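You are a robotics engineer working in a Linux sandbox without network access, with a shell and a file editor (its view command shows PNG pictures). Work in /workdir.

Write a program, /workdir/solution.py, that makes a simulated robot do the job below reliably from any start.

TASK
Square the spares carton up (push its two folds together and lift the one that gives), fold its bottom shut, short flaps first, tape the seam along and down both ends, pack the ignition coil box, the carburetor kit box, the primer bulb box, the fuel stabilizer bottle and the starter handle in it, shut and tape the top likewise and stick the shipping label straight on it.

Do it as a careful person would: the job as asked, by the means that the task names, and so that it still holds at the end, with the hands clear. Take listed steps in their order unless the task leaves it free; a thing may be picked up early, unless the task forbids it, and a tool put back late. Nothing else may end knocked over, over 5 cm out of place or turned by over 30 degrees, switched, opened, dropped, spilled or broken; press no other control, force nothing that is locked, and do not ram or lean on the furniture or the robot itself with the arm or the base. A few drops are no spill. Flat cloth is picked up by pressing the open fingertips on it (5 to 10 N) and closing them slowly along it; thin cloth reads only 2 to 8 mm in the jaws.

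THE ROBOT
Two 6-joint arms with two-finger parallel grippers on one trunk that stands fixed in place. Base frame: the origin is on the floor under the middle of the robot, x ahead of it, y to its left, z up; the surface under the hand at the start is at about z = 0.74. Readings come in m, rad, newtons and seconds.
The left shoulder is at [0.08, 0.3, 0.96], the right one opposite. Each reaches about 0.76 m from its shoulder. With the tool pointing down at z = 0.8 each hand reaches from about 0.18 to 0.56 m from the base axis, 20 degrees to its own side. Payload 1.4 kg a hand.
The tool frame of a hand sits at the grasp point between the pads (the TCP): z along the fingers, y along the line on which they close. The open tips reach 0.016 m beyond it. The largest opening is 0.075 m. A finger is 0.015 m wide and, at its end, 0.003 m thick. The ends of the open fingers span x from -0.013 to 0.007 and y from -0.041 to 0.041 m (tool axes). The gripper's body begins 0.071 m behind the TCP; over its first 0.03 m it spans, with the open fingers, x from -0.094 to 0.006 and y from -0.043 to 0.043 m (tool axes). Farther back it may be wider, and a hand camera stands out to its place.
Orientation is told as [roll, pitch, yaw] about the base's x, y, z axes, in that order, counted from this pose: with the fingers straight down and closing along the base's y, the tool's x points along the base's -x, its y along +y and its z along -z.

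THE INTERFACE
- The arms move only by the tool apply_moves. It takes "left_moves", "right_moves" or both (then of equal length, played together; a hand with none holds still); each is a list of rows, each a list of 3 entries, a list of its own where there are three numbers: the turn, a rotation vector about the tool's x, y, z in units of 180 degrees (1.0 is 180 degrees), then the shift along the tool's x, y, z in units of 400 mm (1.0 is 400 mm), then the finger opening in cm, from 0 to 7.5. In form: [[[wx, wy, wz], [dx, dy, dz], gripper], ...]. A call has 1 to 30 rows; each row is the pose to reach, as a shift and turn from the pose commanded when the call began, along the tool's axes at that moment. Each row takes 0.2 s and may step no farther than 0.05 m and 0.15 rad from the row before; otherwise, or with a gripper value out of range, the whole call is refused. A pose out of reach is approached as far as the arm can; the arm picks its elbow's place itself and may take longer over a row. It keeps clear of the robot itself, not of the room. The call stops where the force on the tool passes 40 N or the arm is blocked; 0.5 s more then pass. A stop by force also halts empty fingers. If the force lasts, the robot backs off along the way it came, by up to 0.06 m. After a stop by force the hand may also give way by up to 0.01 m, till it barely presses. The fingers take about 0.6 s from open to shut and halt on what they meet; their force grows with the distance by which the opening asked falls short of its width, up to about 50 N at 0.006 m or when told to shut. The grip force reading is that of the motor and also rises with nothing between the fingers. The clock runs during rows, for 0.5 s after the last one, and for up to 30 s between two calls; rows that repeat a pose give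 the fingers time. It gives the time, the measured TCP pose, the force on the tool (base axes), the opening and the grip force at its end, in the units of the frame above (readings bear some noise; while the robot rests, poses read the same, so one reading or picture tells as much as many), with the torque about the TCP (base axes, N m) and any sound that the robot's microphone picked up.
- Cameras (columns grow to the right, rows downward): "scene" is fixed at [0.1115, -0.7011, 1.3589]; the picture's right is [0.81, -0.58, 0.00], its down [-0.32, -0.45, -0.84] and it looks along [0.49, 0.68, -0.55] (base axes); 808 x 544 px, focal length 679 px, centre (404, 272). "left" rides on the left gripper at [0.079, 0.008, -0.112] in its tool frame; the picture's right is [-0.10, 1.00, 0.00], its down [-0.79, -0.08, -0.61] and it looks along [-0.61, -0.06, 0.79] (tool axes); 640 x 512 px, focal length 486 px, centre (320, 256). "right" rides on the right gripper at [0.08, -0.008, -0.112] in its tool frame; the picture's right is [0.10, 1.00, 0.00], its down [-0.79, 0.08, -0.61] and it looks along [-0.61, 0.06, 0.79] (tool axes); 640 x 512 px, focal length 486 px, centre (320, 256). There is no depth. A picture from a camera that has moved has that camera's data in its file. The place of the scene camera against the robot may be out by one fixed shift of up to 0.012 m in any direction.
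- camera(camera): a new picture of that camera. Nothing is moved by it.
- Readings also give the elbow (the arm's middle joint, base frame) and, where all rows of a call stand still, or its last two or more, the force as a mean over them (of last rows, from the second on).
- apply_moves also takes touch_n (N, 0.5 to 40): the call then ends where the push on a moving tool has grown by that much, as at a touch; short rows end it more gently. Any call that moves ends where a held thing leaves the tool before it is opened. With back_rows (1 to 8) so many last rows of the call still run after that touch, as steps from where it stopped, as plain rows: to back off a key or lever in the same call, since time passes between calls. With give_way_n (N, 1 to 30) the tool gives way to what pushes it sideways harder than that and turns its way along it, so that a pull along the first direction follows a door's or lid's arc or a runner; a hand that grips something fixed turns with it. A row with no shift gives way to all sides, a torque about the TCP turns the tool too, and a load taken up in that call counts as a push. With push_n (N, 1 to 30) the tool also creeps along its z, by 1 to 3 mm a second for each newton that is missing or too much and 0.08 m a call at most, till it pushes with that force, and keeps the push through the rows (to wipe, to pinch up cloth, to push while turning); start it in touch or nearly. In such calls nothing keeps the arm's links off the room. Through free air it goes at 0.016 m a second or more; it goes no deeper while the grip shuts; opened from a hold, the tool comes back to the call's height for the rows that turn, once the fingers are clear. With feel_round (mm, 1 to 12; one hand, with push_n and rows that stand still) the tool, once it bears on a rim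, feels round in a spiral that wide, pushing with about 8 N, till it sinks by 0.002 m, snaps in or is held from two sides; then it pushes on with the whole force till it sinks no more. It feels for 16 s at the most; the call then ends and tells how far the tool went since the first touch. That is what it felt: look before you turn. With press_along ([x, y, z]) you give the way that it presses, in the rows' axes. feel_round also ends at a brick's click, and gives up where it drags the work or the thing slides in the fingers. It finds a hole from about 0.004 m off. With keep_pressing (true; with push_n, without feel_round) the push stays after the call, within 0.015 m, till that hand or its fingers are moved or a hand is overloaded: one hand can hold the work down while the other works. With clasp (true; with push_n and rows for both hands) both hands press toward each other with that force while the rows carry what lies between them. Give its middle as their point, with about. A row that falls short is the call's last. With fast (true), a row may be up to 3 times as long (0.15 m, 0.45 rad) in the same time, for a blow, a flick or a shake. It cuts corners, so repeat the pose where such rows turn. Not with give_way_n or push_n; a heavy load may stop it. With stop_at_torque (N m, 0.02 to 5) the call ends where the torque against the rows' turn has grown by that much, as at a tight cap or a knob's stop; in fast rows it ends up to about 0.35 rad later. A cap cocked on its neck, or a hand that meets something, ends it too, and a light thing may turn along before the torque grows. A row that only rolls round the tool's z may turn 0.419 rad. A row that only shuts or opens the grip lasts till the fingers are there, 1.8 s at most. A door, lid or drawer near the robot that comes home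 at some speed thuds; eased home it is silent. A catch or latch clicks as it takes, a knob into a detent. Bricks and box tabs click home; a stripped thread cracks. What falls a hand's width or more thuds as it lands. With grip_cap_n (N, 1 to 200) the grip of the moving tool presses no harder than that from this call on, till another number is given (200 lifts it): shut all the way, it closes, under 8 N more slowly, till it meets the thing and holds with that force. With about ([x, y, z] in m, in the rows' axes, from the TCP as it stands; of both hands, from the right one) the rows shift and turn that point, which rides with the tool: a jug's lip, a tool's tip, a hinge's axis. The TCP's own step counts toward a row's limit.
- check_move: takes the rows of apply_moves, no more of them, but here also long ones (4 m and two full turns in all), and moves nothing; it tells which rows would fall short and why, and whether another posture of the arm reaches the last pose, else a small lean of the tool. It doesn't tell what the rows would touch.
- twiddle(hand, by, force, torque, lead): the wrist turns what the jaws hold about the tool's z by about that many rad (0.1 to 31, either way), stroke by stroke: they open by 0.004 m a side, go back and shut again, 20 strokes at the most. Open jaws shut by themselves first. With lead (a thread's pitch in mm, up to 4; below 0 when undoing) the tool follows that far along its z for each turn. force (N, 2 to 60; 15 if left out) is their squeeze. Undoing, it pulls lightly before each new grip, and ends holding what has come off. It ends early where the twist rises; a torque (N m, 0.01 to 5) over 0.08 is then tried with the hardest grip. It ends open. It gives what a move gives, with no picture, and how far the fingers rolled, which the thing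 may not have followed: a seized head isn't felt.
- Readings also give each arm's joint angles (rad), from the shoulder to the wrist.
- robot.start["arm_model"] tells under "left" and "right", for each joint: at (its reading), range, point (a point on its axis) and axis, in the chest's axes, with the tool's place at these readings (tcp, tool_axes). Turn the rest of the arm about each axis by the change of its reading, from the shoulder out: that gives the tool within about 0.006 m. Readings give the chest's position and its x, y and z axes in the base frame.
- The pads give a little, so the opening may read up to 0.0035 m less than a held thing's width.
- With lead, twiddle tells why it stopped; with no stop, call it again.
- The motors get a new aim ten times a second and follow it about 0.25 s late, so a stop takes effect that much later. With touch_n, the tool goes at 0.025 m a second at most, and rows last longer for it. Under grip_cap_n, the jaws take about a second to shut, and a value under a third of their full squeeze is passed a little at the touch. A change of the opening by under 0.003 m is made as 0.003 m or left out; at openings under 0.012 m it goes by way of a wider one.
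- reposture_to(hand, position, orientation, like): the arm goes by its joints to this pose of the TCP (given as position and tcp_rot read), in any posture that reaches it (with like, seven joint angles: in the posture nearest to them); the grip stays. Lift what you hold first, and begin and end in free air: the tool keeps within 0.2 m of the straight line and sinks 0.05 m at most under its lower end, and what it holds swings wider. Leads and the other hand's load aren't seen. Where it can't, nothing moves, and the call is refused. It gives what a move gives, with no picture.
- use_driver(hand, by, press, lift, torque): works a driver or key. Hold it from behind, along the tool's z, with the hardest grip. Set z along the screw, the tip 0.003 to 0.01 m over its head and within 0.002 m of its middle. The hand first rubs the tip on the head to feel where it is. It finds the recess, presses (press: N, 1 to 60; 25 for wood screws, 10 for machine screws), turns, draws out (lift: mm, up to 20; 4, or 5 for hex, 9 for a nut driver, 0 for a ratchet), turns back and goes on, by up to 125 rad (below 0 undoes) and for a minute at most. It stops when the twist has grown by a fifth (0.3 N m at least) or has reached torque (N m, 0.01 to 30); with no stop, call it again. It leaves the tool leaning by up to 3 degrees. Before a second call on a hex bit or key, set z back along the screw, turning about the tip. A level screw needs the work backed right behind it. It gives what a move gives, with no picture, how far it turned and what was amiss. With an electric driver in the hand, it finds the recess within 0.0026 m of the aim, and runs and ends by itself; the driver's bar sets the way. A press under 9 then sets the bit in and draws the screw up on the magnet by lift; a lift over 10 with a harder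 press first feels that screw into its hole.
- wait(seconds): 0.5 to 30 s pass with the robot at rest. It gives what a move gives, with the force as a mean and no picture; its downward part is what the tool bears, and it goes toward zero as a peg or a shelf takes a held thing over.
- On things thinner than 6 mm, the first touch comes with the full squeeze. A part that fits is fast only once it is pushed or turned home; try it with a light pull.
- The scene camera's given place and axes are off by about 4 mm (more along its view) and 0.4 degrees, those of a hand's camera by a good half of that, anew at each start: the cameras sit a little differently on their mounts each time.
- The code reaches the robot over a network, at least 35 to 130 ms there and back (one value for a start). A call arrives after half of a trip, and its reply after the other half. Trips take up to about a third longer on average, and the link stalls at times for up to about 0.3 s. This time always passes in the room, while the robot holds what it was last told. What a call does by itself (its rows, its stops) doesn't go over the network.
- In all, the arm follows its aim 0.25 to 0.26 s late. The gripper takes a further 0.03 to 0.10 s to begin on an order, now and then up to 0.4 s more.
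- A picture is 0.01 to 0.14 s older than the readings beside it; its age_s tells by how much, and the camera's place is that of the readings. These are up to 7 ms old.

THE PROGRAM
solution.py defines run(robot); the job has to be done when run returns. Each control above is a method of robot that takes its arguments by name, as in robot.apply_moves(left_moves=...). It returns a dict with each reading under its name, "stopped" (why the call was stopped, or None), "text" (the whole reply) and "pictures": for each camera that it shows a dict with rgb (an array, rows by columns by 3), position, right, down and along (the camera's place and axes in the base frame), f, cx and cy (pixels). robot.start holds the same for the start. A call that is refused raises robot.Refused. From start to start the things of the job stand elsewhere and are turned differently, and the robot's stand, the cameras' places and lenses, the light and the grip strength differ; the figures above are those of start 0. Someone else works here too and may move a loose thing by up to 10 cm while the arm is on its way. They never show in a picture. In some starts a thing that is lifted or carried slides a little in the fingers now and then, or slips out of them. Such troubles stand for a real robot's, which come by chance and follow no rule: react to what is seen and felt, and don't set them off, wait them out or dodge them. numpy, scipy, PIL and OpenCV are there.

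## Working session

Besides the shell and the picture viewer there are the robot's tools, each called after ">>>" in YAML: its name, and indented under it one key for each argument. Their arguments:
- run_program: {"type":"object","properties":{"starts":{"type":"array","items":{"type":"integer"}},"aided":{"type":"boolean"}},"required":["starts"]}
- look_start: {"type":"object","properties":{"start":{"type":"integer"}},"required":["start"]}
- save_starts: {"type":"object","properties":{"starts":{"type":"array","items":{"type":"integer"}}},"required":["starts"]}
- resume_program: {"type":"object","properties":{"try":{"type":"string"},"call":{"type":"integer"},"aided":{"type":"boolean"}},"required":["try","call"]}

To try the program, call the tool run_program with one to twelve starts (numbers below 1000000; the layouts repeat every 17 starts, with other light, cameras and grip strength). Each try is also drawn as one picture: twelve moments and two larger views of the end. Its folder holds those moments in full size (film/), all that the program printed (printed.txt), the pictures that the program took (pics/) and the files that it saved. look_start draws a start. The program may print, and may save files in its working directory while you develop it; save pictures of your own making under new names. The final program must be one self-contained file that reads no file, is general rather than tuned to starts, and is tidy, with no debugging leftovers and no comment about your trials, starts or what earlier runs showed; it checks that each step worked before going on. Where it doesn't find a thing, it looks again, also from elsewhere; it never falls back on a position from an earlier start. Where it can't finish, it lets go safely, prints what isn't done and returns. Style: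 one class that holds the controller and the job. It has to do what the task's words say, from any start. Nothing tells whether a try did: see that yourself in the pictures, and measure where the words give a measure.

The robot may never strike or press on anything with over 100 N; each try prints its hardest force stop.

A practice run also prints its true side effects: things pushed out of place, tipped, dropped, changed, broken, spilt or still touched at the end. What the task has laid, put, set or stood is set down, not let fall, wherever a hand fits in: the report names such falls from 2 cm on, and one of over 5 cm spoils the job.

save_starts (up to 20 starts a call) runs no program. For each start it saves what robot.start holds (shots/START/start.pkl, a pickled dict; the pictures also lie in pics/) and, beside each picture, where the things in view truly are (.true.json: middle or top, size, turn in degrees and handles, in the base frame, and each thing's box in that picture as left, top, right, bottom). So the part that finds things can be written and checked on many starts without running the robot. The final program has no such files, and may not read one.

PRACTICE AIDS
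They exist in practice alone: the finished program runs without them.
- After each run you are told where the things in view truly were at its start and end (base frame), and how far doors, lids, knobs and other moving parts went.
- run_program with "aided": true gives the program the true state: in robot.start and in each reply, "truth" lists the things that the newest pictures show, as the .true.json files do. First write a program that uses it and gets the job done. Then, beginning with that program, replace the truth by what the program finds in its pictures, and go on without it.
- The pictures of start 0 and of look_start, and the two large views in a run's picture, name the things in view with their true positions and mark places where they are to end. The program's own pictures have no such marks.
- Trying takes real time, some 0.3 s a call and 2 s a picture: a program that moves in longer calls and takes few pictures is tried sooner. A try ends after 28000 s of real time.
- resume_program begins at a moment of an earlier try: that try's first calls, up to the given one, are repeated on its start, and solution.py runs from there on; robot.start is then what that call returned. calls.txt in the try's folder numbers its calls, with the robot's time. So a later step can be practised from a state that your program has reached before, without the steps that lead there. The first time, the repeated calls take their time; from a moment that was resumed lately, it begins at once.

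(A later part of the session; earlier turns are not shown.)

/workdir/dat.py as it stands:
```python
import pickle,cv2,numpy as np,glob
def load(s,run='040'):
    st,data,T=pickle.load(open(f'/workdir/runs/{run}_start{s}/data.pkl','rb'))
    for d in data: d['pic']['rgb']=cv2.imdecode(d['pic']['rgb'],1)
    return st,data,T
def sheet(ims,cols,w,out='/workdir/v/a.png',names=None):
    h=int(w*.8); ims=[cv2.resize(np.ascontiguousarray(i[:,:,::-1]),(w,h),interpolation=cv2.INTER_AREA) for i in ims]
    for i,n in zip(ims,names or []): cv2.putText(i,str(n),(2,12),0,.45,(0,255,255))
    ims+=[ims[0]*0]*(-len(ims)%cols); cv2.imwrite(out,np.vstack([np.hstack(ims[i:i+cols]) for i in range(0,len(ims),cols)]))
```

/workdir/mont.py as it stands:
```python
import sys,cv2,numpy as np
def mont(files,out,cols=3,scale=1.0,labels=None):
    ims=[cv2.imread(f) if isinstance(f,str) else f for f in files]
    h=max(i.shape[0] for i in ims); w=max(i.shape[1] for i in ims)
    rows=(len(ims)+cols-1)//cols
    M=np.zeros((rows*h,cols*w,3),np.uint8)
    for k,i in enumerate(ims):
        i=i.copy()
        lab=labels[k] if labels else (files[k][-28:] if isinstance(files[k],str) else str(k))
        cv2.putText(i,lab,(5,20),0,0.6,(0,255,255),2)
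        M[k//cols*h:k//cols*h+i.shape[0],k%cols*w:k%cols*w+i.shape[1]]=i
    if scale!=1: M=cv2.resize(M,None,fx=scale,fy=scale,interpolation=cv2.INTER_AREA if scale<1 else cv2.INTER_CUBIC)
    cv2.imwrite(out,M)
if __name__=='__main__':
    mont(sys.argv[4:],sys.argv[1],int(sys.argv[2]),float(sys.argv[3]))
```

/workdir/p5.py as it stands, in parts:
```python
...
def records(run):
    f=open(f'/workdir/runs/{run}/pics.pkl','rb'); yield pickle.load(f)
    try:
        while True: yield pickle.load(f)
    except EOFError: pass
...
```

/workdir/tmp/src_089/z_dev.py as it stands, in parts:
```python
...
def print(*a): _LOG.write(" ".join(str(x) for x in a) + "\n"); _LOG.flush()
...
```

>>> run_program:
  starts: [15,32,49,66,2,7]
  aided: true

```text
start 15: the program ran to its end; ended at 255 s after 119 calls; force stops 0; side effects: spares label is still touched; picture: runs/090_start15/film.png
truly, at the start (base frame, m): spares carton middle [0.301, -0.247, 0.742], turned -125.0 degrees; ignition coil box middle [0.477, -0.168, 0.758], turned 41.0 degrees; spares carton inside top [0.266, -0.223, 0.818], turned -125.0 degrees; carburetor kit box middle [0.6, -0.028, 0.752], turned 48.0 degrees; primer bulb box middle [0.513, 0.047, 0.756], turned 43.0 degrees; fuel stabilizer bottle middle [0.357, 0.067, 0.753], turned -119.0 degrees; starter handle middle [0.368, -0.039, 0.75], turned 42.0 degrees; shipping label middle [0.053, -0.526, 0.815], turned -157.0 degrees; spares carton back top flap middle [0.287, -0.419, 0.751], turned to 0.0 degrees (shut 90.0, open 0.0); spares carton back wall middle [0.216, -0.37, 0.751], turned to 178.0 degrees (shut 90.0, open 0.0); spares carton front top flap middle [0.372, -0.296, 0.742], turned to 0.0 degrees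 (shut 90.0, open 0.0); spares carton back bottom flap middle [0.145, -0.321, 0.751], turned to 0.0 degrees (shut 90.0, open 0.0); spares carton left top flap middle [0.386, -0.269, 0.748], turned to 0.0 degrees (shut 90.0, open 0.0); spares carton left wall middle [0.318, -0.222, 0.748], turned to 2.0 degrees (shut 90.0, open 0.0); leaflet middle [0.486, -0.49, 0.873], turned -137.0 degrees; spares carton front bottom flap middle [0.23, -0.198, 0.742], turned to 0.0 degrees (shut 90.0, open 0.0)
truly, at the end (base frame, m): spares carton middle [0.301, -0.247, 0.742], turned -125.0 degrees; ignition coil box middle [0.477, -0.168, 0.758], turned 41.0 degrees; spares carton inside top [0.266, -0.223, 0.818], turned -125.0 degrees; carburetor kit box middle [0.6, -0.028, 0.752], turned 48.0 degrees; primer bulb box middle [0.513, 0.047, 0.756], turned 43.0 degrees; fuel stabilizer bottle middle [0.357, 0.067, 0.753], turned -119.0 degrees; starter handle middle [0.368, -0.039, 0.75], turned 42.0 degrees; shipping label middle [0.425, -0.016, 0.908], turned -68.0 degrees; spares carton left wall middle [0.318, -0.222, 0.748], turned to 2.0 degrees (shut 90.0, open 0.0); spares carton left bottom flap middle [0.25, -0.175, 0.748], turned to 0.0 degrees (shut 90.0, open 0.0); spares carton left top flap middle [0.386, -0.269, 0.748], turned to 0.0 degrees (shut 90.0, open 0.0); spares carton front bottom flap middle [0.23, -0.198, 0.742], turned to 0.0 degrees (shut 90.0, open 0.0); spares carton front top flap middle [0.372, -0.296, 0.742], turned to 0.0 degrees (shut 90.0, open 0.0); spares carton back wall middle [0.216, -0.37, 0.751], turned to 178.0 degrees (shut 90.0, open 0.0); spares carton back bottom flap middle [0.145, -0.321, 0.751], turned to 0.0 degrees (shut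 90.0, open 0.0); spares carton back top flap middle [0.287, -0.419, 0.751], turned to 0.0 degrees (shut 90.0, open 0.0)
truly, parts that move: spares carton back top flap turns from 90 (shut) to 0 (open) degrees: 0 at the start, 0 to 0 on the way, 0 at the end; spares carton back wall turns from 90 (shut) to 0 (open) degrees: 178 at the start, 178 to 178 on the way, 178 at the end; spares carton front top flap turns from 90 (shut) to 0 (open) degrees: 0 at the start, 0 to 0 on the way, 0 at the end; spares carton back bottom flap turns from 90 (shut) to 0 (open) degrees: 0 at the start, 0 to 0 on the way, 0 at the end; spares carton left top flap turns from 90 (shut) to 0 (open) degrees: 0 at the start, 0 to 0 on the way, 0 at the end; spares carton left wall turns from 90 (shut) to 0 (open) degrees: 2 at the start, 2 to 2 on the way, 2 at the end; spares carton front bottom flap turns from 90 (shut) to 0 (open) degrees: 0 at the start, 0 to 0 on the way, 0 at the end; spares carton right wall turns from 90 (shut) to 0 (open) degrees: 2 at the start, 2 to 2 on the way, 2 at the end

start 32: the program ran to its end; ended at 279 s after 122 calls; force stops 0; side effects: spares label is still touched; picture: runs/090_start32/film.png
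truly, at the start (base frame, m): spares carton middle [0.301, -0.247, 0.742], turned -125.0 degrees; ignition coil box middle [0.477, -0.168, 0.758], turned 41.0 degrees; spares carton inside top [0.266, -0.223, 0.818], turned -125.0 degrees; carburetor kit box middle [0.6, -0.028, 0.752], turned 48.0 degrees; primer bulb box middle [0.513, 0.047, 0.756], turned 43.0 degrees; fuel stabilizer bottle middle [0.357, 0.067, 0.753], turned -119.0 degrees; starter handle middle [0.368, -0.039, 0.75], turned 42.0 degrees; shipping label middle [0.053, -0.526, 0.815], turned -157.0 degrees; spares carton back wall middle [0.216, -0.37, 0.751], turned to 178.0 degrees (shut 90.0, open 0.0); spares carton back top flap middle [0.287, -0.419, 0.751], turned to 0.0 degrees (shut 90.0, open 0.0); spares carton front top flap middle [0.372, -0.296, 0.742], turned to 0.0 degrees (shut 90.0, open 0.0); spares carton left wall middle [0.318, -0.222, 0.748], turned to 2.0 degrees (shut 90.0, open 0.0); spares carton back bottom flap middle [0.145, -0.321, 0.751], turned to 0.0 degrees (shut 90.0, open 0.0); spares carton left top flap middle [0.386, -0.269, 0.748], turned to 0.0 degrees (shut 90.0, open 0.0); spares carton front bottom flap middle [0.23, -0.198, 0.742], turned to 0.0 degrees (shut 90.0, open 0.0); spares carton left bottom flap middle [0.25, -0.175, 0.748], turned to 0.0 degrees (shut 90.0, open 0.0)
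truly, at the end (base frame, m): ignition coil box middle [0.477, -0.168, 0.758], turned 41.0 degrees; carburetor kit box middle [0.6, -0.028, 0.752], turned 48.0 degrees; primer bulb box middle [0.513, 0.047, 0.756], turned 43.0 degrees; fuel stabilizer bottle middle [0.357, 0.067, 0.753], turned -119.0 degrees; starter handle middle [0.368, -0.039, 0.75], turned 42.0 degrees; shipping label middle [0.425, -0.02, 0.902], turned -69.0 degrees; spares carton left wall middle [0.318, -0.222, 0.748], turned to 2.0 degrees (shut 90.0, open 0.0); spares carton left bottom flap middle [0.25, -0.175, 0.748], turned to 0.0 degrees (shut 90.0, open 0.0); spares carton left top flap middle [0.386, -0.269, 0.748], turned to 0.0 degrees (shut 90.0, open 0.0); spares carton front bottom flap middle [0.23, -0.198, 0.742], turned to 0.0 degrees (shut 90.0, open 0.0); spares carton front top flap middle [0.372, -0.296, 0.742], turned to 0.0 degrees (shut 90.0, open 0.0); spares carton back wall middle [0.216, -0.37, 0.751], turned to 178.0 degrees (shut 90.0, open 0.0); spares carton back bottom flap middle [0.145, -0.321, 0.751], turned to 0.0 degrees (shut 90.0, open 0.0); spares carton back top flap middle [0.287, -0.419, 0.751], turned to 0.0 degrees (shut 90.0, open 0.0); leaflet middle [0.486, -0.49, 0.873], turned -137.0 degrees
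truly, parts that move: spares carton back wall turns from 90 (shut) to 0 (open) degrees: 178 at the start, 178 to 178 on the way, 178 at the end; spares carton back top flap turns from 90 (shut) to 0 (open) degrees: 0 at the start, 0 to 0 on the way, 0 at the end; spares carton front top flap turns from 90 (shut) to 0 (open) degrees: 0 at the start, 0 to 0 on the way, 0 at the end; spares carton left wall turns from 90 (shut) to 0 (open) degrees: 2 at the start, 2 to 2 on the way, 2 at the end; spares carton back bottom flap turns from 90 (shut) to 0 (open) degrees: 0 at the start, 0 to 0 on the way, 0 at the end; spares carton left top flap turns from 90 (shut) to 0 (open) degrees: 0 at the start, 0 to 0 on the way, 0 at the end; spares carton front bottom flap turns from 90 (shut) to 0 (open) degrees: 0 at the start, 0 to 0 on the way, 0 at the end; spares carton left bottom flap turns from 90 (shut) to 0 (open) degrees: 0 at the start, 0 to 0 on the way, 0 at the end

start 49: the program ran to its end; ended at 249 s after 123 calls; force stops 0; side effects: spares label is still touched; picture: runs/090_start49/film.png
truly, at the start (base frame, m): spares carton middle [0.301, -0.247, 0.742], turned -125.0 degrees; ignition coil box middle [0.477, -0.168, 0.758], turned 41.0 degrees; spares carton inside top [0.266, -0.223, 0.818], turned -125.0 degrees; carburetor kit box middle [0.6, -0.028, 0.752], turned 48.0 degrees; primer bulb box middle [0.513, 0.047, 0.756], turned 43.0 degrees; fuel stabilizer bottle middle [0.357, 0.067, 0.753], turned -119.0 degrees; starter handle middle [0.368, -0.039, 0.75], turned 42.0 degrees; shipping label middle [0.053, -0.526, 0.815], turned -157.0 degrees; spares carton back wall middle [0.216, -0.37, 0.751], turned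 to 178.0 degrees (shut 90.0, open 0.0); spares carton back top flap middle [0.287, -0.419, 0.751], turned to 0.0 degrees (shut 90.0, open 0.0); spares carton left wall middle [0.318, -0.222, 0.748], turned to 2.0 degrees (shut 90.0, open 0.0); spares carton front top flap middle [0.372, -0.296, 0.742], turned to 0.0 degrees (shut 90.0, open 0.0); spares carton back bottom flap middle [0.145, -0.321, 0.751], turned to 0.0 degrees (shut 90.0, open 0.0); spares carton left top flap middle [0.386, -0.269, 0.748], turned to 0.0 degrees (shut 90.0, open 0.0); spares carton front bottom flap middle [0.23, -0.198, 0.742], turned to 0.0 degrees (shut 90.0, open 0.0); spares carton left bottom flap middle [0.25, -0.175, 0.748], turned to 0.0 degrees (shut 90.0, open 0.0)
truly, at the end (base frame, m): spares carton middle [0.301, -0.247, 0.742], turned -125.0 degrees; ignition coil box middle [0.477, -0.168, 0.758], turned 41.0 degrees; spares carton inside top [0.266, -0.223, 0.818], turned -125.0 degrees; carburetor kit box middle [0.6, -0.028, 0.752], turned 48.0 degrees; primer bulb box middle [0.513, 0.047, 0.756], turned 43.0 degrees; fuel stabilizer bottle middle [0.357, 0.067, 0.753], turned -119.0 degrees; starter handle middle [0.368, -0.039, 0.75], turned 42.0 degrees; shipping label middle [0.418, -0.018, 0.908], turned -61.0 degrees; spares carton left wall middle [0.318, -0.222, 0.748], turned to 2.0 degrees (shut 90.0, open 0.0); spares carton left bottom flap middle [0.25, -0.175, 0.748], turned to 0.0 degrees (shut 90.0, open 0.0); spares carton left top flap middle [0.386, -0.269, 0.748], turned to 0.0 degrees (shut 90.0, open 0.0); spares carton front bottom flap middle [0.23, -0.198, 0.742], turned to 0.0 degrees (shut 90.0, open 0.0); spares carton front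 top flap middle [0.372, -0.296, 0.742], turned to 0.0 degrees (shut 90.0, open 0.0); spares carton back wall middle [0.216, -0.37, 0.751], turned to 178.0 degrees (shut 90.0, open 0.0); spares carton back bottom flap middle [0.145, -0.321, 0.751], turned to 0.0 degrees (shut 90.0, open 0.0); spares carton back top flap middle [0.287, -0.419, 0.751], turned to 0.0 degrees (shut 90.0, open 0.0)
truly, parts that move: spares carton back wall turns from 90 (shut) to 0 (open) degrees: 178 at the start, 178 to 178 on the way, 178 at the end; spares carton back top flap turns from 90 (shut) to 0 (open) degrees: 0 at the start, 0 to 0 on the way, 0 at the end; spares carton left wall turns from 90 (shut) to 0 (open) degrees: 2 at the start, 2 to 2 on the way, 2 at the end; spares carton front top flap turns from 90 (shut) to 0 (open) degrees: 0 at the start, 0 to 0 on the way, 0 at the end; spares carton back bottom flap turns from 90 (shut) to 0 (open) degrees: 0 at the start, 0 to 0 on the way, 0 at the end; spares carton left top flap turns from 90 (shut) to 0 (open) degrees: 0 at the start, 0 to 0 on the way, 0 at the end; spares carton front bottom flap turns from 90 (shut) to 0 (open) degrees: 0 at the start, 0 to 0 on the way, 0 at the end; spares carton left bottom flap turns from 90 (shut) to 0 (open) degrees: 0 at the start, 0 to 0 on the way, 0 at the end

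start 66: the program ran to its end; ended at 251 s after 124 calls; force stops 0; side effects: spares label is still touched; picture: runs/090_start66/film.png
truly, at the start (base frame, m): spares carton middle [0.301, -0.247, 0.742], turned -125.0 degrees; ignition coil box middle [0.477, -0.168, 0.758], turned 41.0 degrees; spares carton inside top [0.266, -0.223, 0.818], turned -125.0 degrees; carburetor kit box middle [0.6, -0.028, 0.752], turned 48.0 degrees; primer bulb box middle [0.513, 0.047, 0.756], turned 43.0 degrees; fuel stabilizer bottle middle [0.357, 0.067, 0.753], turned -119.0 degrees; starter handle middle [0.368, -0.039, 0.75], turned 42.0 degrees; shipping label middle [0.053, -0.526, 0.815], turned -157.0 degrees; spares carton back wall middle [0.216, -0.37, 0.751], turned to 178.0 degrees (shut 90.0, open 0.0); spares carton left wall middle [0.318, -0.222, 0.748], turned to 2.0 degrees (shut 90.0, open 0.0); spares carton back top flap middle [0.287, -0.419, 0.751], turned to 0.0 degrees (shut 90.0, open 0.0); spares carton front top flap middle [0.372, -0.296, 0.742], turned to 0.0 degrees (shut 90.0, open 0.0); spares carton left top flap middle [0.386, -0.269, 0.748], turned to 0.0 degrees (shut 90.0, open 0.0); spares carton back bottom flap middle [0.145, -0.321, 0.751], turned to 0.0 degrees (shut 90.0, open 0.0); spares carton front bottom flap middle [0.23, -0.198, 0.742], turned to 0.0 degrees (shut 90.0, open 0.0); spares carton left bottom flap middle [0.25, -0.175, 0.748], turned to 0.0 degrees (shut 90.0, open 0.0)
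truly, at the end (base frame, m): ignition coil box middle [0.477, -0.168, 0.758], turned 41.0 degrees; spares carton inside top [0.266, -0.223, 0.818], turned -125.0 degrees; carburetor kit box middle [0.631, -0.074, 0.752], turned 48.0 degrees; primer bulb box middle [0.513, 0.047, 0.756], turned 43.0 degrees; fuel stabilizer bottle middle [0.357, 0.067, 0.753], turned -119.0 degrees; starter handle middle [0.368, -0.039, 0.75], turned 42.0 degrees; shipping label middle [0.399, 0.014, 0.938], turned -51.0 degrees; spares carton left wall middle [0.318, -0.222, 0.748], turned to 2.0 degrees (shut 90.0, open 0.0); spares carton left bottom flap middle [0.25, -0.175, 0.748], turned to 0.0 degrees (shut 90.0, open 0.0); spares carton left top flap middle [0.386, -0.269, 0.748], turned to 0.0 degrees (shut 90.0, open 0.0); spares carton front bottom flap middle [0.23, -0.198, 0.742], turned to 0.0 degrees (shut 90.0, open 0.0); spares carton front top flap middle [0.372, -0.296, 0.742], turned to 0.0 degrees (shut 90.0, open 0.0); spares carton back wall middle [0.216, -0.37, 0.751], turned to 178.0 degrees (shut 90.0, open 0.0); spares carton back bottom flap middle [0.145, -0.321, 0.751], turned to 0.0 degrees (shut 90.0, open 0.0); spares carton back top flap middle [0.287, -0.419, 0.751], turned to 0.0 degrees (shut 90.0, open 0.0)
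truly, parts that move: spares carton back wall turns from 90 (shut) to 0 (open) degrees: 178 at the start, 178 to 178 on the way, 178 at the end; spares carton left wall turns from 90 (shut) to 0 (open) degrees: 2 at the start, 2 to 2 on the way, 2 at the end; spares carton back top flap turns from 90 (shut) to 0 (open) degrees: 0 at the start, 0 to 0 on the way, 0 at the end; spares carton front top flap turns from 90 (shut) to 0 (open) degrees: 0 at the start, 0 to 0 on the way, 0 at the end; spares carton left top flap turns from 90 (shut) to 0 (open) degrees: 0 at the start, 0 to 0 on the way, 0 at the end; spares carton back bottom flap turns from 90 (shut) to 0 (open) degrees: 0 at the start, 0 to 0 on the way, 0 at the end; spares carton front bottom flap turns from 90 (shut) to 0 (open) degrees: 0 at the start, 0 to 0 on the way, 0 at the end; spares carton left bottom flap turns from 90 (shut) to 0 (open) degrees: 0 at the start, 0 to 0 on the way, 0 at the end

start 2: the program ran to its end; ended at 225 s after 104 calls; force stops 0; side effects: spares label is still touched; picture: runs/090_start2/film.png
truly, at the start (base frame, m): spares carton middle [0.368, 0.031, 0.742], turned -119.0 degrees; ignition coil box middle [0.365, 0.322, 0.758], turned -30.0 degrees; spares carton inside top [0.332, 0.051, 0.818], turned -119.0 degrees; carburetor kit box middle [0.228, 0.222, 0.752], turned -22.0 degrees; primer bulb box middle [0.412, 0.462, 0.756], turned -153.0 degrees; fuel stabilizer bottle middle [0.477, 0.223, 0.753], turned -10.0 degrees; starter handle middle [0.542, 0.325, 0.75], turned 123.0 degrees; shipping label middle [0.432, -0.372, 0.815], turned -101.0 degrees; spares carton back bottom flap middle [0.22, -0.057, 0.751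], turned to 0.0 degrees (shut 90.0, open 0.0); spares carton back wall middle [0.295, -0.1, 0.751], turned to 178.0 degrees (shut 90.0, open 0.0); spares carton right bottom flap middle [0.208, -0.085, 0.744], turned to -0.0 degrees (shut 90.0, open 0.0); spares carton right wall middle [0.28, -0.126, 0.744], turned to 2.0 degrees (shut 90.0, open 0.0); spares carton back top flap middle [0.37, -0.142, 0.751], turned to 0.0 degrees (shut 90.0, open 0.0); spares carton front bottom flap middle [0.293, 0.073, 0.742], turned to 0.0 degrees (shut 90.0, open 0.0); spares carton right top flap middle [0.352, -0.167, 0.744], turned to -0.0 degrees (shut 90.0, open 0.0); spares carton left bottom flap middle [0.311, 0.097, 0.748], turned to 0.0 degrees (shut 90.0, open 0.0)
truly, at the end (base frame, m): spares carton inside top [0.332, 0.051, 0.818], turned -119.0 degrees; carburetor kit box middle [0.228, 0.222, 0.752], turned -22.0 degrees; fuel stabilizer bottle middle [0.477, 0.223, 0.753], turned -10.0 degrees; starter handle middle [0.542, 0.325, 0.75], turned 123.0 degrees; shipping label middle [0.37, 0.028, 0.909], turned -10.0 degrees; spares carton left wall middle [0.383, 0.057, 0.748], turned to 2.0 degrees (shut 90.0, open 0.0); spares carton back wall middle [0.295, -0.1, 0.751], turned to 178.0 degrees (shut 90.0, open 0.0); spares carton front top flap middle [0.444, -0.012, 0.742], turned to 0.0 degrees (shut 90.0, open 0.0); spares carton left top flap middle [0.455, 0.016, 0.748], turned to 0.0 degrees (shut 90.0, open 0.0); spares carton back top flap middle [0.37, -0.142, 0.751], turned to 0.0 degrees (shut 90.0, open 0.0); spares carton front bottom flap middle [0.293, 0.073, 0.742], turned to 0.0 degrees (shut 90.0, open 0.0); spares carton left bottom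 flap middle [0.311, 0.097, 0.748], turned to 0.0 degrees (shut 90.0, open 0.0); spares carton right wall middle [0.28, -0.126, 0.744], turned to 2.0 degrees (shut 90.0, open 0.0); spares carton back bottom flap middle [0.22, -0.057, 0.751], turned to 0.0 degrees (shut 90.0, open 0.0); spares carton right top flap middle [0.352, -0.167, 0.744], turned to -0.0 degrees (shut 90.0, open 0.0); spares carton right bottom flap middle [0.208, -0.085, 0.744], turned to -0.0 degrees (shut 90.0, open 0.0)
truly, parts that move: spares carton back bottom flap turns from 90 (shut) to 0 (open) degrees: 0 at the start, 0 to 0 on the way, 0 at the end; spares carton back wall turns from 90 (shut) to 0 (open) degrees: 178 at the start, 178 to 178 on the way, 178 at the end; spares carton right bottom flap turns from 90 (shut) to 0 (open) degrees: -0 at the start, -0 to -0 on the way, -0 at the end; spares carton right wall turns from 90 (shut) to 0 (open) degrees: 2 at the start, 2 to 2 on the way, 2 at the end; spares carton back top flap turns from 90 (shut) to 0 (open) degrees: 0 at the start, 0 to 0 on the way, 0 at the end; spares carton front bottom flap turns from 90 (shut) to 0 (open) degrees: 0 at the start, 0 to 0 on the way, 0 at the end; spares carton right top flap turns from 90 (shut) to 0 (open) degrees: -0 at the start, -0 to -0 on the way, -0 at the end; spares carton left bottom flap turns from 90 (shut) to 0 (open) degrees: 0 at the start, 0 to 0 on the way, 0 at the end

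start 7: the program ran to its end; ended at 225 s after 103 calls; force stops 0; side effects: spares label is still touched; picture: runs/090_start7/film.png
truly, at the start (base frame, m): spares carton middle [0.425, 0.12, 0.742], turned -67.0 degrees; ignition coil box middle [0.522, 0.35, 0.758], turned -41.0 degrees; spares carton inside top [0.387, 0.103, 0.818], turned -67.0 degrees; carburetor kit box middle [0.628, 0.495, 0.752], turned -71.0 degrees; primer bulb box middle [0.259, 0.448, 0.756], turned -3.0 degrees; fuel stabilizer bottle middle [0.606, 0.164, 0.753], turned 30.0 degrees; starter handle middle [0.284, 0.272, 0.75], turned 120.0 degrees; shipping label middle [0.538, -0.285, 0.815], turned -128.0 degrees; spares carton back bottom flap middle [0.404, -0.052, 0.751], turned to 0.0 degrees (shut 90.0, open 0.0); spares carton front bottom flap middle [0.346, 0.086, 0.742], turned to 0.0 degrees (shut 90.0, open 0.0); spares carton left bottom flap middle [0.338, 0.115, 0.748], turned to 0.0 degrees (shut 90.0, open 0.0); spares carton back wall middle [0.484, -0.018, 0.751], turned to 178.0 degrees (shut 90.0, open 0.0); spares carton left wall middle [0.414, 0.147, 0.748], turned to 2.0 degrees (shut 90.0, open 0.0); red tape gun middle [0.336, -0.32, 0.769], turned 102.0 degrees; spares carton back top flap middle [0.563, 0.015, 0.751], turned to 0.0 degrees (shut 90.0, open 0.0); spares carton left top flap middle [0.49, 0.18, 0.748], turned to 0.0 degrees (shut 90.0, open 0.0)
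truly, at the end (base frame, m): spares carton middle [0.425, 0.12, 0.742], turned -67.0 degrees; ignition coil box middle [0.522, 0.35, 0.758], turned -41.0 degrees; spares carton inside top [0.387, 0.103, 0.818], turned -67.0 degrees; carburetor kit box middle [0.628, 0.495, 0.752], turned -71.0 degrees; primer bulb box middle [0.259, 0.448, 0.756], turned -3.0 degrees; fuel stabilizer bottle middle [0.606, 0.164, 0.753], turned 30.0 degrees; starter handle middle [0.284, 0.272, 0.75], turned 120.0 degrees; shipping label middle [0.395, 0.026, 0.91], turned -60.0 degrees; spares carton back bottom flap middle [0.404, -0.052, 0.751], turned to 0.0 degrees (shut 90.0, open 0.0); spares carton front bottom flap middle [0.346, 0.086, 0.742], turned to 0.0 degrees (shut 90.0, open 0.0); spares carton left bottom flap middle [0.338, 0.115, 0.748], turned to 0.0 degrees (shut 90.0, open 0.0); spares carton back wall middle [0.484, -0.018, 0.751], turned to 178.0 degrees (shut 90.0, open 0.0); spares carton left wall middle [0.414, 0.147, 0.748], turned to 2.0 degrees (shut 90.0, open 0.0); spares carton left top flap middle [0.49, 0.18, 0.748], turned to 0.0 degrees (shut 90.0, open 0.0); spares carton front top flap middle [0.505, 0.153, 0.742], turned to 0.0 degrees (shut 90.0, open 0.0); spares carton back top flap middle [0.563, 0.015, 0.751], turned to 0.0 degrees (shut 90.0, open 0.0)
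truly, parts that move: spares carton back bottom flap turns from 90 (shut) to 0 (open) degrees: 0 at the start, 0 to 0 on the way, 0 at the end; spares carton front bottom flap turns from 90 (shut) to 0 (open) degrees: 0 at the start, 0 to 0 on the way, 0 at the end; spares carton left bottom flap turns from 90 (shut) to 0 (open) degrees: 0 at the start, 0 to 0 on the way, 0 at the end; spares carton back wall turns from 90 (shut) to 0 (open) degrees: 178 at the start, 178 to 178 on the way, 178 at the end; spares carton left wall turns from 90 (shut) to 0 (open) degrees: 2 at the start, 2 to 2 on the way, 2 at the end; spares carton back top flap turns from 90 (shut) to 0 (open) degrees: 0 at the start, 0 to 0 on the way, 0 at the end; spares carton left top flap turns from 90 (shut) to 0 (open) degrees: 0 at the start, 0 to 0 on the way, 0 at the end; spares carton front top flap turns from 90 (shut) to 0 (open) degrees: 0 at the start, 0 to 0 on the way, 0 at the end
```

```bash
cd /workdir && for s in 15 32 49 66 2 7; do echo "== $s"; grep -E "label plan.*np|pinch seen|spot|Error|Trouble|label grip" runs/090_start$s/log.txt | cut -c1-200; done; python3 mont.py v/a.png 4 0.6 runs/090_start{15,32,49,66}/s0[45]*held_left.jpg
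```

```text
== 15
   label plan 30 (np.int64(60), np.int64(42), np.int64(180), np.int64(28)) -2.36
   label plan 20 (np.int64(60), np.int64(42), np.int64(180), np.int64(28)) -2.46
   label grip 0.0 49.1 34.5
   pinch seen #118 [ -0.0064  -0.0045 -17.5333  -5.7464] 0.61 54 -75.6 (-68.0, 42, array([-0.002,  0.   , -0.004]))
   spot -59.99999999999999
    raise RuntimeError(f"the {h} hand found no free way")
RuntimeError: the right hand found no free way
== 32
   label plan 30 (np.int64(60), np.int64(42), np.int64(180), np.int64(28)) -2.42
   label plan 20 (np.int64(60), np.int64(42), np.int64(180), np.int64(28)) -2.52
   label grip 0.0015 50.4 34.7
   pinch seen #121 [ -0.0066  -0.0012 -19.2473  -6.0841] 0.65 54 -76.9 (-69.0, 44, array([-0.002, -0.002, -0.004]))
   spot -59.99999999999999
    raise RuntimeError(f"the {h} hand found no free way")
RuntimeError: the right hand found no free way
== 49
   label plan 30 (np.int64(60), np.int64(42), np.int64(180), np.int64(28)) -2.33
   label plan 20 (np.int64(60), np.int64(42), np.int64(180), np.int64(28)) -2.43
   label grip 0.0 49.1 38.4
   pinch seen #118 [-0.0053 -0.0028 -9.8969 -6.1577] 0.57 53 -68.6 (-61.0, 42, array([-0.002, -0.004, -0.003]))
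   spot -59.99999999999999
   pinch seen #122 [-0.0054 -0.003  -9.9892 -6.1068] 0.58 53 -68.7 (-61.0, 42, array([-0.002, -0.004, -0.003]))
   spot -59.99999999999999
== 66
   label plan 30 (np.int64(60), np.int64(42), np.int64(180), np.int64(28)) -2.37
   label plan 20 (np.int64(60), np.int64(42), np.int64(180), np.int64(28)) -2.47
   label grip 0.001 50.1 38.6
   pinch seen #119 [-0.0013  0.0016  0.8098 -0.566 ] 0.78 46 -57.4 (-51.0, 40, array([-0.004,  0.005,  0.   ]))
   spot -59.99999999999999
   pinch seen #123 [-0.0008  0.0027  1.0586 -0.4302] 0.8 46 -57.2 (-51.0, 40, array([-0.005,  0.005,  0.001]))
   spot -59.99999999999999
== 2
   label plan 80 (np.int64(0), np.int64(49), np.int64(180), np.int64(28)) 0.21
   label plan 70 (np.int64(0), np.int64(49), np.int64(180), np.int64(28)) 0.11
   label plan 60 (np.int64(0), np.int64(49), np.int64(180), np.int64(28)) 0.01
   label plan 50 (np.int64(0), np.int64(49), np.int64(180), np.int64(28)) -0.09
   label plan 40 (np.int64(0), np.int64(49), np.int64(180), np.int64(28)) -0.19
   label plan 30 (np.int64(0), np.int64(49), np.int64(180), np.int64(28)) -0.29
   label plan 20 (np.int64(0), np.int64(49), np.int64(0), np.int64(28)) -0.44
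   label grip 0.0 50.1 38.3
   pinch seen #99 [-0.0029  0.0044 -0.1653 -4.1431] 1.0 58 -10.2 (-10.0, 41, array([ 0.006,  0.001, -0.   ]))
   spot -9.999999999999984
   pinch seen #103 [-0.0012  0.0049 -0.0044 -4.7236] 1.0 58 -9.8 (-10.0, 41, array([0.004, 0.   , 0.001]))
   spot -9.999999999999984
== 7
   label plan 70 (np.int64(0), np.int64(42), np.int64(0), np.int64(20)) -0.77
   label plan 60 (np.int64(0), np.int64(49), np.int64(0), np.int64(35)) -0.03
   label plan 50 (np.int64(0), np.int64(42), np.int64(0), np.int64(35)) 0.16
   label plan 40 (np.int64(0), np.int64(35), np.int64(0), np.int64(28)) 0.42
   label plan 30 (np.int64(0), np.int64(28), np.int64(0), np.int64(28)) 0.51
   label plan 20 (np.int64(0), np.int64(28), np.int64(0), np.int64(28)) 0.48
   label grip 0.0 52.4 34.8
   pinch seen #98 [ 0.0051  0.0009 -0.6769 -2.821 ] 1.0 49 -60.0 (-60.0, 41, array([ 0.003, -0.003,  0.   ]))
   spot -59.99999999999999
   pinch seen #102 [ 0.0046  0.0009 -0.3923 -3.784 ] 1.0 49 -59.9 (-60.0, 41, array([ 0.003, -0.002,  0.001]))
   spot -59.99999999999999
```

View /workdir/v/a.png

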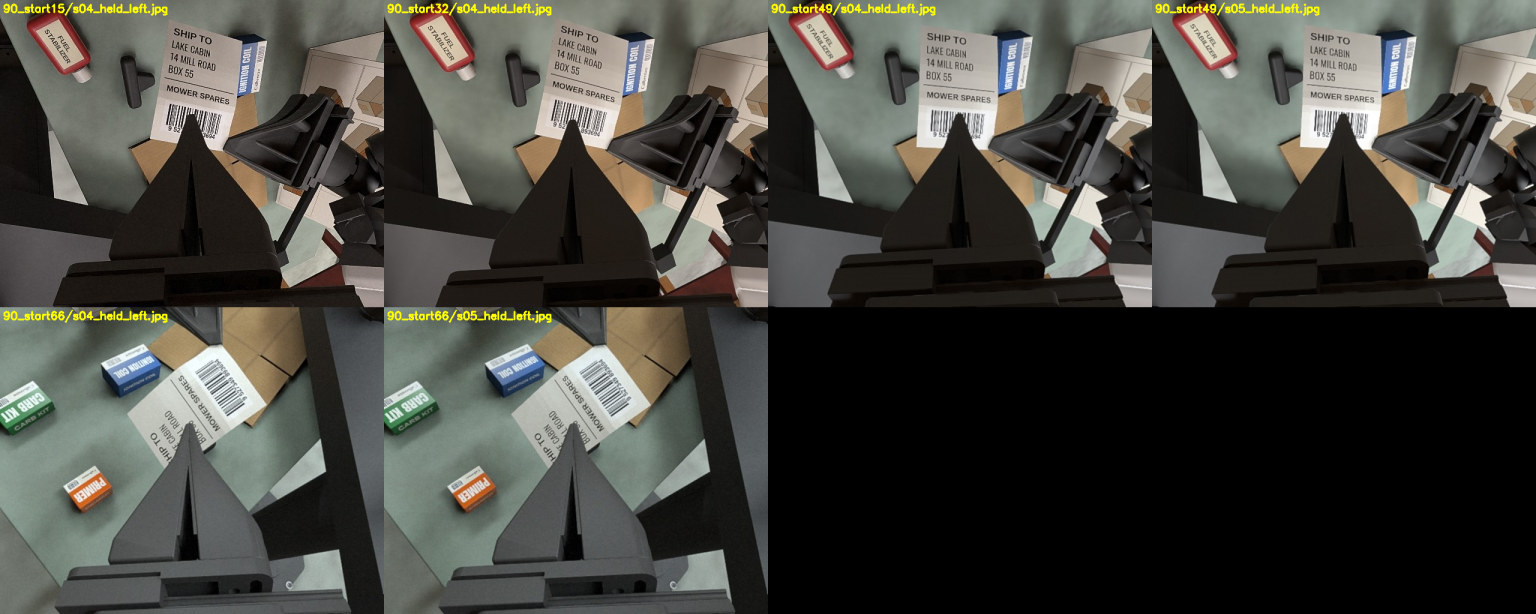

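```bash
cd /workdir && for s in 15 32 49 66 2 7; do echo "== $s"; grep -A2 -E "== (at label|pinched|peeled)" runs/090_start$s/log.txt | grep " r pt" | cut -c1-140; done; python3 - <<'E'
from p5 import *
for run,lo in (('089_start66',1620),('090_start15',100),('090_start32',100),('090_start49',100),('090_start66',100)):
    for d in list(records(run))[1:]:
        t=d['truth'].get('shipping label')
        if lo<d['n']<lo+35 and t: print(run,d['n'],d['source'],t['centre'],t['yaw'],t['tilt'],t['foot_top_z'])
E
python3 mont.py v/a.png 4 0.7 runs/090_start{15,32,49,66}/s03*right.jpg runs/090_start{15,32,49,66}/s02*right.jpg
```

```text
== 15
  #107 t=230.9 r pt [ 0.009 -0.494  0.817] e [-2.3 -0.2  0.5] deg [-0.3  0.1  0. ] F [-1.0, -0.6, 0.1] w 0.0299 0.0
  #110 t=233.3 r pt [ 0.012 -0.499  0.834] e [ 1.  -5.2 17.2] deg [-1.3 -2.1 -1.9] F [-3.1, -1.0, 7.6] w 0.0 49.1
  #113 t=236.2 r pt [-0.025 -0.447  0.871] e [ -6.9 -19.6  -0.2] deg [-4.4  0.  -3.4] F [1.0, -3.7, -1.6] w 0.0 48.7
== 32
  #110 t=256.7 r pt [ 0.006 -0.492  0.818] e [-3.9 -2.5  1.4] deg [-0.3  0.3 -0.2] F [-1.7, -0.4, -0.5] w 0.03 0.0
  #113 t=258.9 r pt [ 0.004 -0.492  0.828] e [-6.1 -3.2 11.5] deg [-0.9  0.2 -1.1] F [-9.5, 0.2, 9.9] w 0.0015 50.4
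  #116 t=261.6 r pt [-0.024 -0.44   0.87 ] e [ -7.  -17.    0.1] deg [-3.8  0.3 -3.3] F [0.2, -1.8, -1.7] w 0.0 48.8
== 49
  #107 t=223.5 r pt [ 0.008 -0.491  0.816] e [-1.9 -0.4  0.1] deg [-0.1  0.1 -0.1] F [-2.1, -0.7, -1.1] w 0.0299 0.0
  #110 t=225.6 r pt [ 0.013 -0.495  0.833] e [ 2.5 -4.3 17.6] deg [-0.2 -2.4 -1.5] F [-5.0, -2.3, 8.7] w 0.0 49.1
  #113 t=228.4 r pt [-0.024 -0.446  0.868] e [ -5.1 -20.6  -1.6] deg [-4.6  0.3 -3.5] F [2.3, -4.1, -3.1] w 0.0 49.3
== 66
  #107 t=223.0 r pt [ 0.005 -0.493  0.816] e [-2.9  0.6 -0.1] deg [-0.2  0.3  0.2] F [-1.7, 0.6, -0.1] w 0.0301 0.1
  #110 t=225.1 r pt [ 0.004 -0.495  0.83 ] e [-3.9 -1.1 13.6] deg [-0.2 -0.7 -1. ] F [-9.0, -0.5, 11.4] w 0.001 50.1
  #113 t=227.2 r pt [-0.016 -0.459  0.848] e [ 0.  0. -0.] deg [0. 0. 0.] F [0.3, -0.7, -1.3] w 0.0 48.4
== 2
  #88 t=199.9 r pt [ 0.377 -0.367  0.812] e [-3.5 -3.6 -1.6] deg [-0.3  0.4 -0.7] F [-1.0, -0.4, 1.6] w 0.0299 0.1
  #91 t=202.2 r pt [ 0.39  -0.368  0.832] e [ 9.8 -4.6 18.5] deg [-0.9 -4.5  0. ] F [-11.6, 1.2, 14.2] w 0.0 50.1
  #94 t=204.8 r pt [ 0.307 -0.354  0.864] e [-2.6 -3.9 -3.3] deg [-0.5  0.4 -0.8] F [0.6, 0.4, -0.4] w 0.0 49.7
== 7
  #89 t=207.1 r pt [ 0.503 -0.246  0.815] e [0.9 1.1 0.5] deg [0.4 0.  0.4] F [0.6, -0.1, -0.2] w 0.0299 0.1
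  #92 t=209.3 r pt [ 0.504 -0.247  0.824] e [1.4 0.5 9. ] deg [-1.4 -1.4 -0.7] F [-4.0, 1.9, 3.2] w 0.0 52.4
  #95 t=212.2 r pt [ 0.443 -0.203  0.863] e [-1.   2.1 -5.2] deg [-0.1  0.9  0.4] F [0.6, 0.4, -1.2] w 0.0 51.9
089_start66 1633 scene [0.423, -0.018, 0.905] -74.0 44 [0.863, 0.947]
089_start66 1634 left [0.423, -0.018, 0.905] -74.0 44 [0.863, 0.947]
089_start66 1635 right [0.423, -0.018, 0.905] -74.0 44 [0.863, 0.947]
089_start66 1653 left [0.405, -0.015, 0.84] -79.0 0 [0.839, 0.841]
090_start15 118 left [0.425, -0.016, 0.908] -68.0 42 [0.867, 0.949]
090_start32 103 right [0.053, -0.526, 0.815] -157.0 0 [0.814, 0.816]
090_start32 121 left [0.425, -0.02, 0.902] -69.0 44 [0.859, 0.944]
090_start49 118 left [0.418, -0.018, 0.908] -61.0 42 [0.868, 0.948]
090_start49 122 left [0.418, -0.018, 0.908] -61.0 42 [0.868, 0.948]
090_start66 119 left [0.4, 0.014, 0.938] -51.0 40 [0.901, 0.975]
090_start66 123 left [0.399, 0.014, 0.938] -51.0 40 [0.901, 0.975]
```

View /workdir/v/a.png

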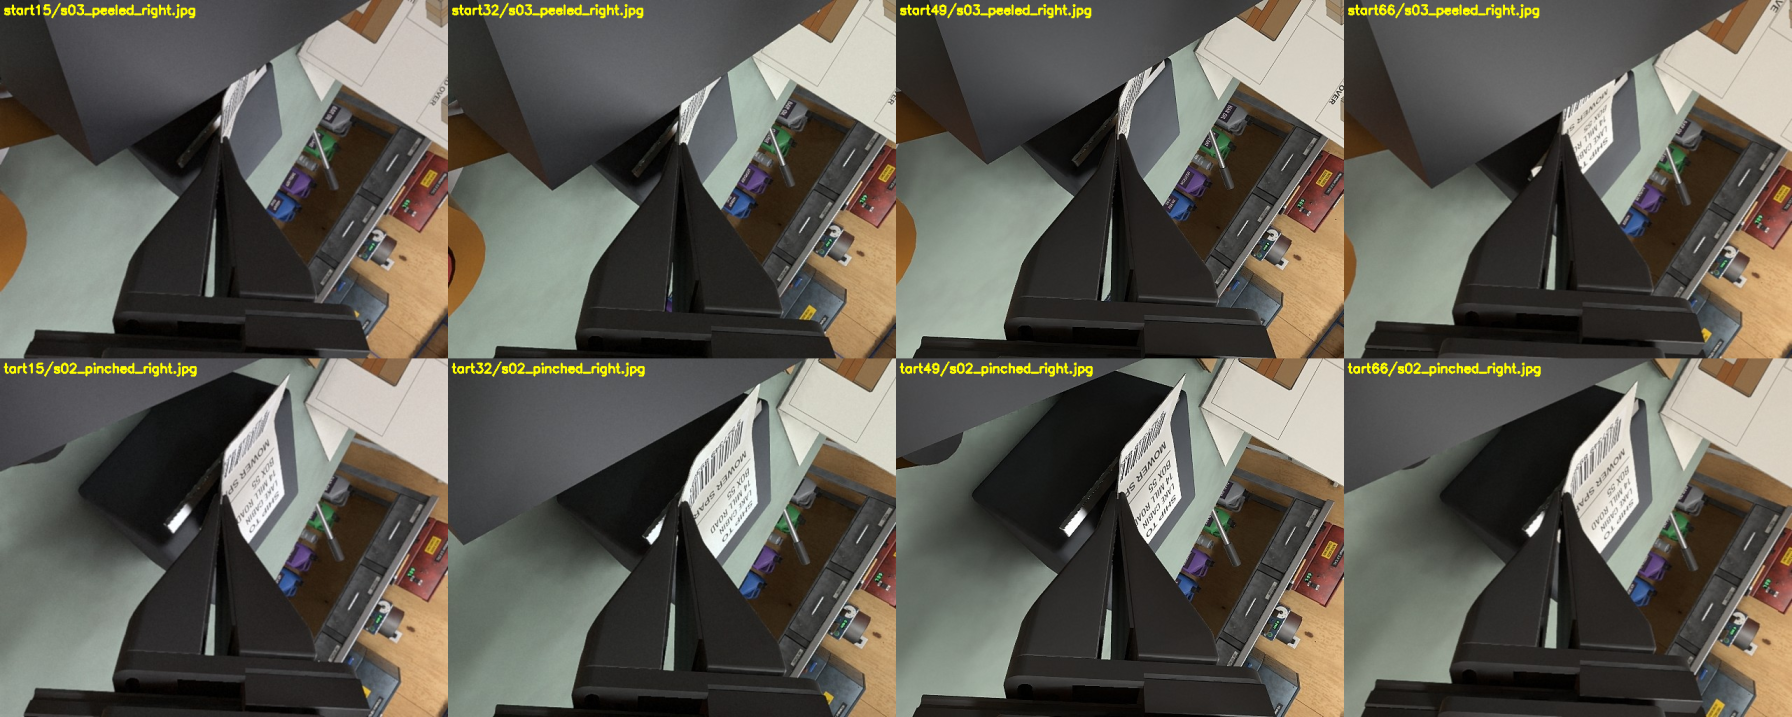

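```bash
cd /workdir && tail -22 runs/090_start66/log.txt | cut -c1-260; grep -h -A2 "== peeled" runs/08[49]_start*/log.txt | grep " r pt" | cut -c1-140 | awk '{$1="";$2="";print}' | head -30
```

```text
   label plan 30 (np.int64(60), np.int64(42), np.int64(180), np.int64(28)) -2.37
   label plan 20 (np.int64(60), np.int64(42), np.int64(180), np.int64(28)) -2.47
   approach label f -2 4 mm 0.1 deg -> -4 3 mm 0.3 deg dz 1 0.98 55 []
== at label #107 at [ 0.258 -0.309  0.746] x -124.5 z [ 0.82 -0.57 -0.  ] skew 2 bot [0 ? 0 0] top [? ? 0 ?]
  #107 t=223.0 l pt [0.273 0.446 1.036] e [ 0.2 -2.5 -0.9] deg [-0.3  0.1 -0.2] F [0.5, 0.6, 0.6] w 0.0 38.5
  #107 t=223.0 r pt [ 0.005 -0.493  0.816] e [-2.9  0.6 -0.1] deg [-0.2  0.3  0.2] F [-1.7, 0.6, -0.1] w 0.0301 0.1
   label grip 0.001 50.1 38.6
== pinched #110 at [ 0.258 -0.309  0.746] x -124.5 z [ 0.82 -0.57 -0.  ] skew 2 bot [0 ? 0 0] top [? 0 0 ?]
  #110 t=225.1 l pt [0.273 0.447 1.036] e [ 0.  -2.2 -0.9] deg [-0.2  0.1 -0.2] F [0.8, 0.3, 0.5] w 0.0 38.2
  #110 t=225.1 r pt [ 0.004 -0.495  0.83 ] e [-3.9 -1.1 13.6] deg [-0.2 -0.7 -1. ] F [-9.0, -0.5, 11.4] w 0.001 50.1
  STOP 111 ["right hand out of reach, approached as far as the arm can: row 7 (row 7: the arm would meet the robot's body; short by 0.003 m and 0.0 rad)"]
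== peeled #113 at [ 0.258 -0.309  0.746] x -124.5 z [ 0.82 -0.57 -0.  ] skew 2 bot [0 ? 0 0] top [? 0 0 ?]
  #113 t=227.2 l pt [0.273 0.447 1.036] e [ 0.  -2.2 -0.9] deg [-0.2  0.1 -0.2] F [0.6, 0.8, 0.1] w 0.0 38.8
  #113 t=227.2 r pt [-0.016 -0.459  0.848] e [ 0.  0. -0.] deg [0. 0. 0.] F [0.3, -0.7, -1.3] w 0.0 48.4
  STOP 114 ["right hand out of reach, approached as far as the arm can: row 2 (row 2: the arm would meet the robot's body; short by 0.012 m and 0.017 rad)"]
  STOP 115 ["right hand out of reach, approached as far as the arm can: row 2 (row 2: the arm would meet the robot's body; short by 0.014 m and 0.017 rad)"]
   pinch seen #119 [-0.0013  0.0016  0.8098 -0.566 ] 0.78 46 -57.4 (-51.0, 40, array([-0.004,  0.005,  0.   ]))
== held #120 at [ 0.258 -0.309  0.746] x -124.6 z [ 0.82 -0.57  0.  ] skew 2 bot [0 ? 0 0] top [0 ? 0 0]
   spot -59.99999999999999
   pinch seen #123 [-0.0008  0.0027  1.0586 -0.4302] 0.8 46 -57.2 (-51.0, 40, array([-0.005,  0.005,  0.001]))
== held #124 at [ 0.258 -0.309  0.746] x -124.6 z [ 0.82 -0.57  0.  ] skew 2 bot [0 ? 0 0] top [0 ? 0 0]
   spot -59.99999999999999
  r pt [ 0.516 -0.346 0.858] e [-3. -3.7 -4.7] deg [-0.3 0.2 -0.7] F [1.0, -0.3, -1.5] w 0.0001 56.1
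  r pt [ 0.424 -0.392 0.861] e [-3.1 -0.6 -6.3] deg [ 0.4 0.4 -0.3] F [1.2, -0.8, -1.6] w 0.0003 50.0
  r pt [ 0.446 -0.517 0.858] e [-4.1 -1.8 -7.2] deg [ 1. 1. -1.1] F [0.4, -0.9, -1.2] w 0.0 58.9
  r pt [ 0.437 -0.398 0.861] e [-4.4 -2.6 -3.9] deg [ 0.2 0.7 -0.3] F [1.2, -1.5, -1.2] w 0.0 51.7
  r pt [ 0.386 -0.345 0.868] e [-0.4 -3.4 0.3] deg [-0.3 -0.8 0.1] F [0.9, 0.6, -0.9] w 0.0003 50.9
  r pt [ 0.394 -0.302 0.861] e [-8.8 0.6 -6.3] deg [ 0.3 0. -0.1] F [0.3, 0.9, -0.4] w 0.0003 57.8
  r pt [ 0.443 -0.212 0.862] e [-0.7 0.9 -5.5] deg [-0.3 0.3 0.4] F [0.2, -1.0, -1.4] w 0.0003 52.4
  r pt [ 0.398 -0.478 0.86 ] e [-4.1 -2.7 -7.7] deg [ 0.3 0.4 -0.6] F [0.3, -0.9, -1.3] w 0.0 59.0
  r pt [ 0.476 -0.457 0.86 ] e [-2.7 -2.7 -5.5] deg [-0.2 0.6 -0.2] F [0.8, 0.1, -0.9] w 0.0003 54.4
  r pt [ 0.527 -0.372 0.857] e [-5.2 -4.7 -7.7] deg [-0.2 0.7 -0.1] F [0.5, -0.3, -1.4] w 0.0 53.7
  r pt [ 0.329 -0.275 0.867] e [-4.7 -1.9 -4. ] deg [-0.2 0.4 0.5] F [0.0, -0.3, -1.0] w 0.0 50.7
  r pt [ 0.456 -0.492 0.856] e [-4.4 -1.1 -7.3] deg [0.6 0.6 0. ] F [0.5, 1.3, -0.4] w 0.0001 54.1
  r pt [ 0.353 -0.28 0.876] e [-8.1 0. -8.9] deg [0.2 2.6 0.1] F [1.9, -0.3, -0.5] w 0.0 58.5
  r pt [ 0.517 -0.35 0.863] e [-0.6 0.2 -4.2] deg [ 0.1 0.2 -0.1] F [1.5, -0.8, -0.8] w 0.0002 55.7
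  r pt [ 0.416 -0.386 0.861] e [-4.4 -1.4 -6.3] deg [-0.3 0.3 -0.8] F [1.1, -0.3, -1.6] w 0.0 50.2
  r pt [ 0.313 -0.348 0.868] e [-0.6 -1. -0.5] deg [-0.4 0.4 -0.3] F [1.2, -1.3, 0.8] w 0.0 49.7
  r pt [ 0.395 -0.301 0.86 ] e [-4.2 1.9 -5.8] deg [ 0.2 1.2 -0.1] F [2.2, 1.2, -0.1] w 0.0 57.7
  r pt [ 0.438 -0.213 0.861] e [-5.6 0.4 -7.5] deg [-0.4 1.1 0.1] F [0.6, 0.4, -1.8] w 0.0001 51.8
  r pt [-0.031 -0.448 0.869] e [ -7.3 -19.6 -1.1] deg [-4.6 0.3 -3. ] F [0.6, -3.5, -1.4] w 0.0 47.3
```

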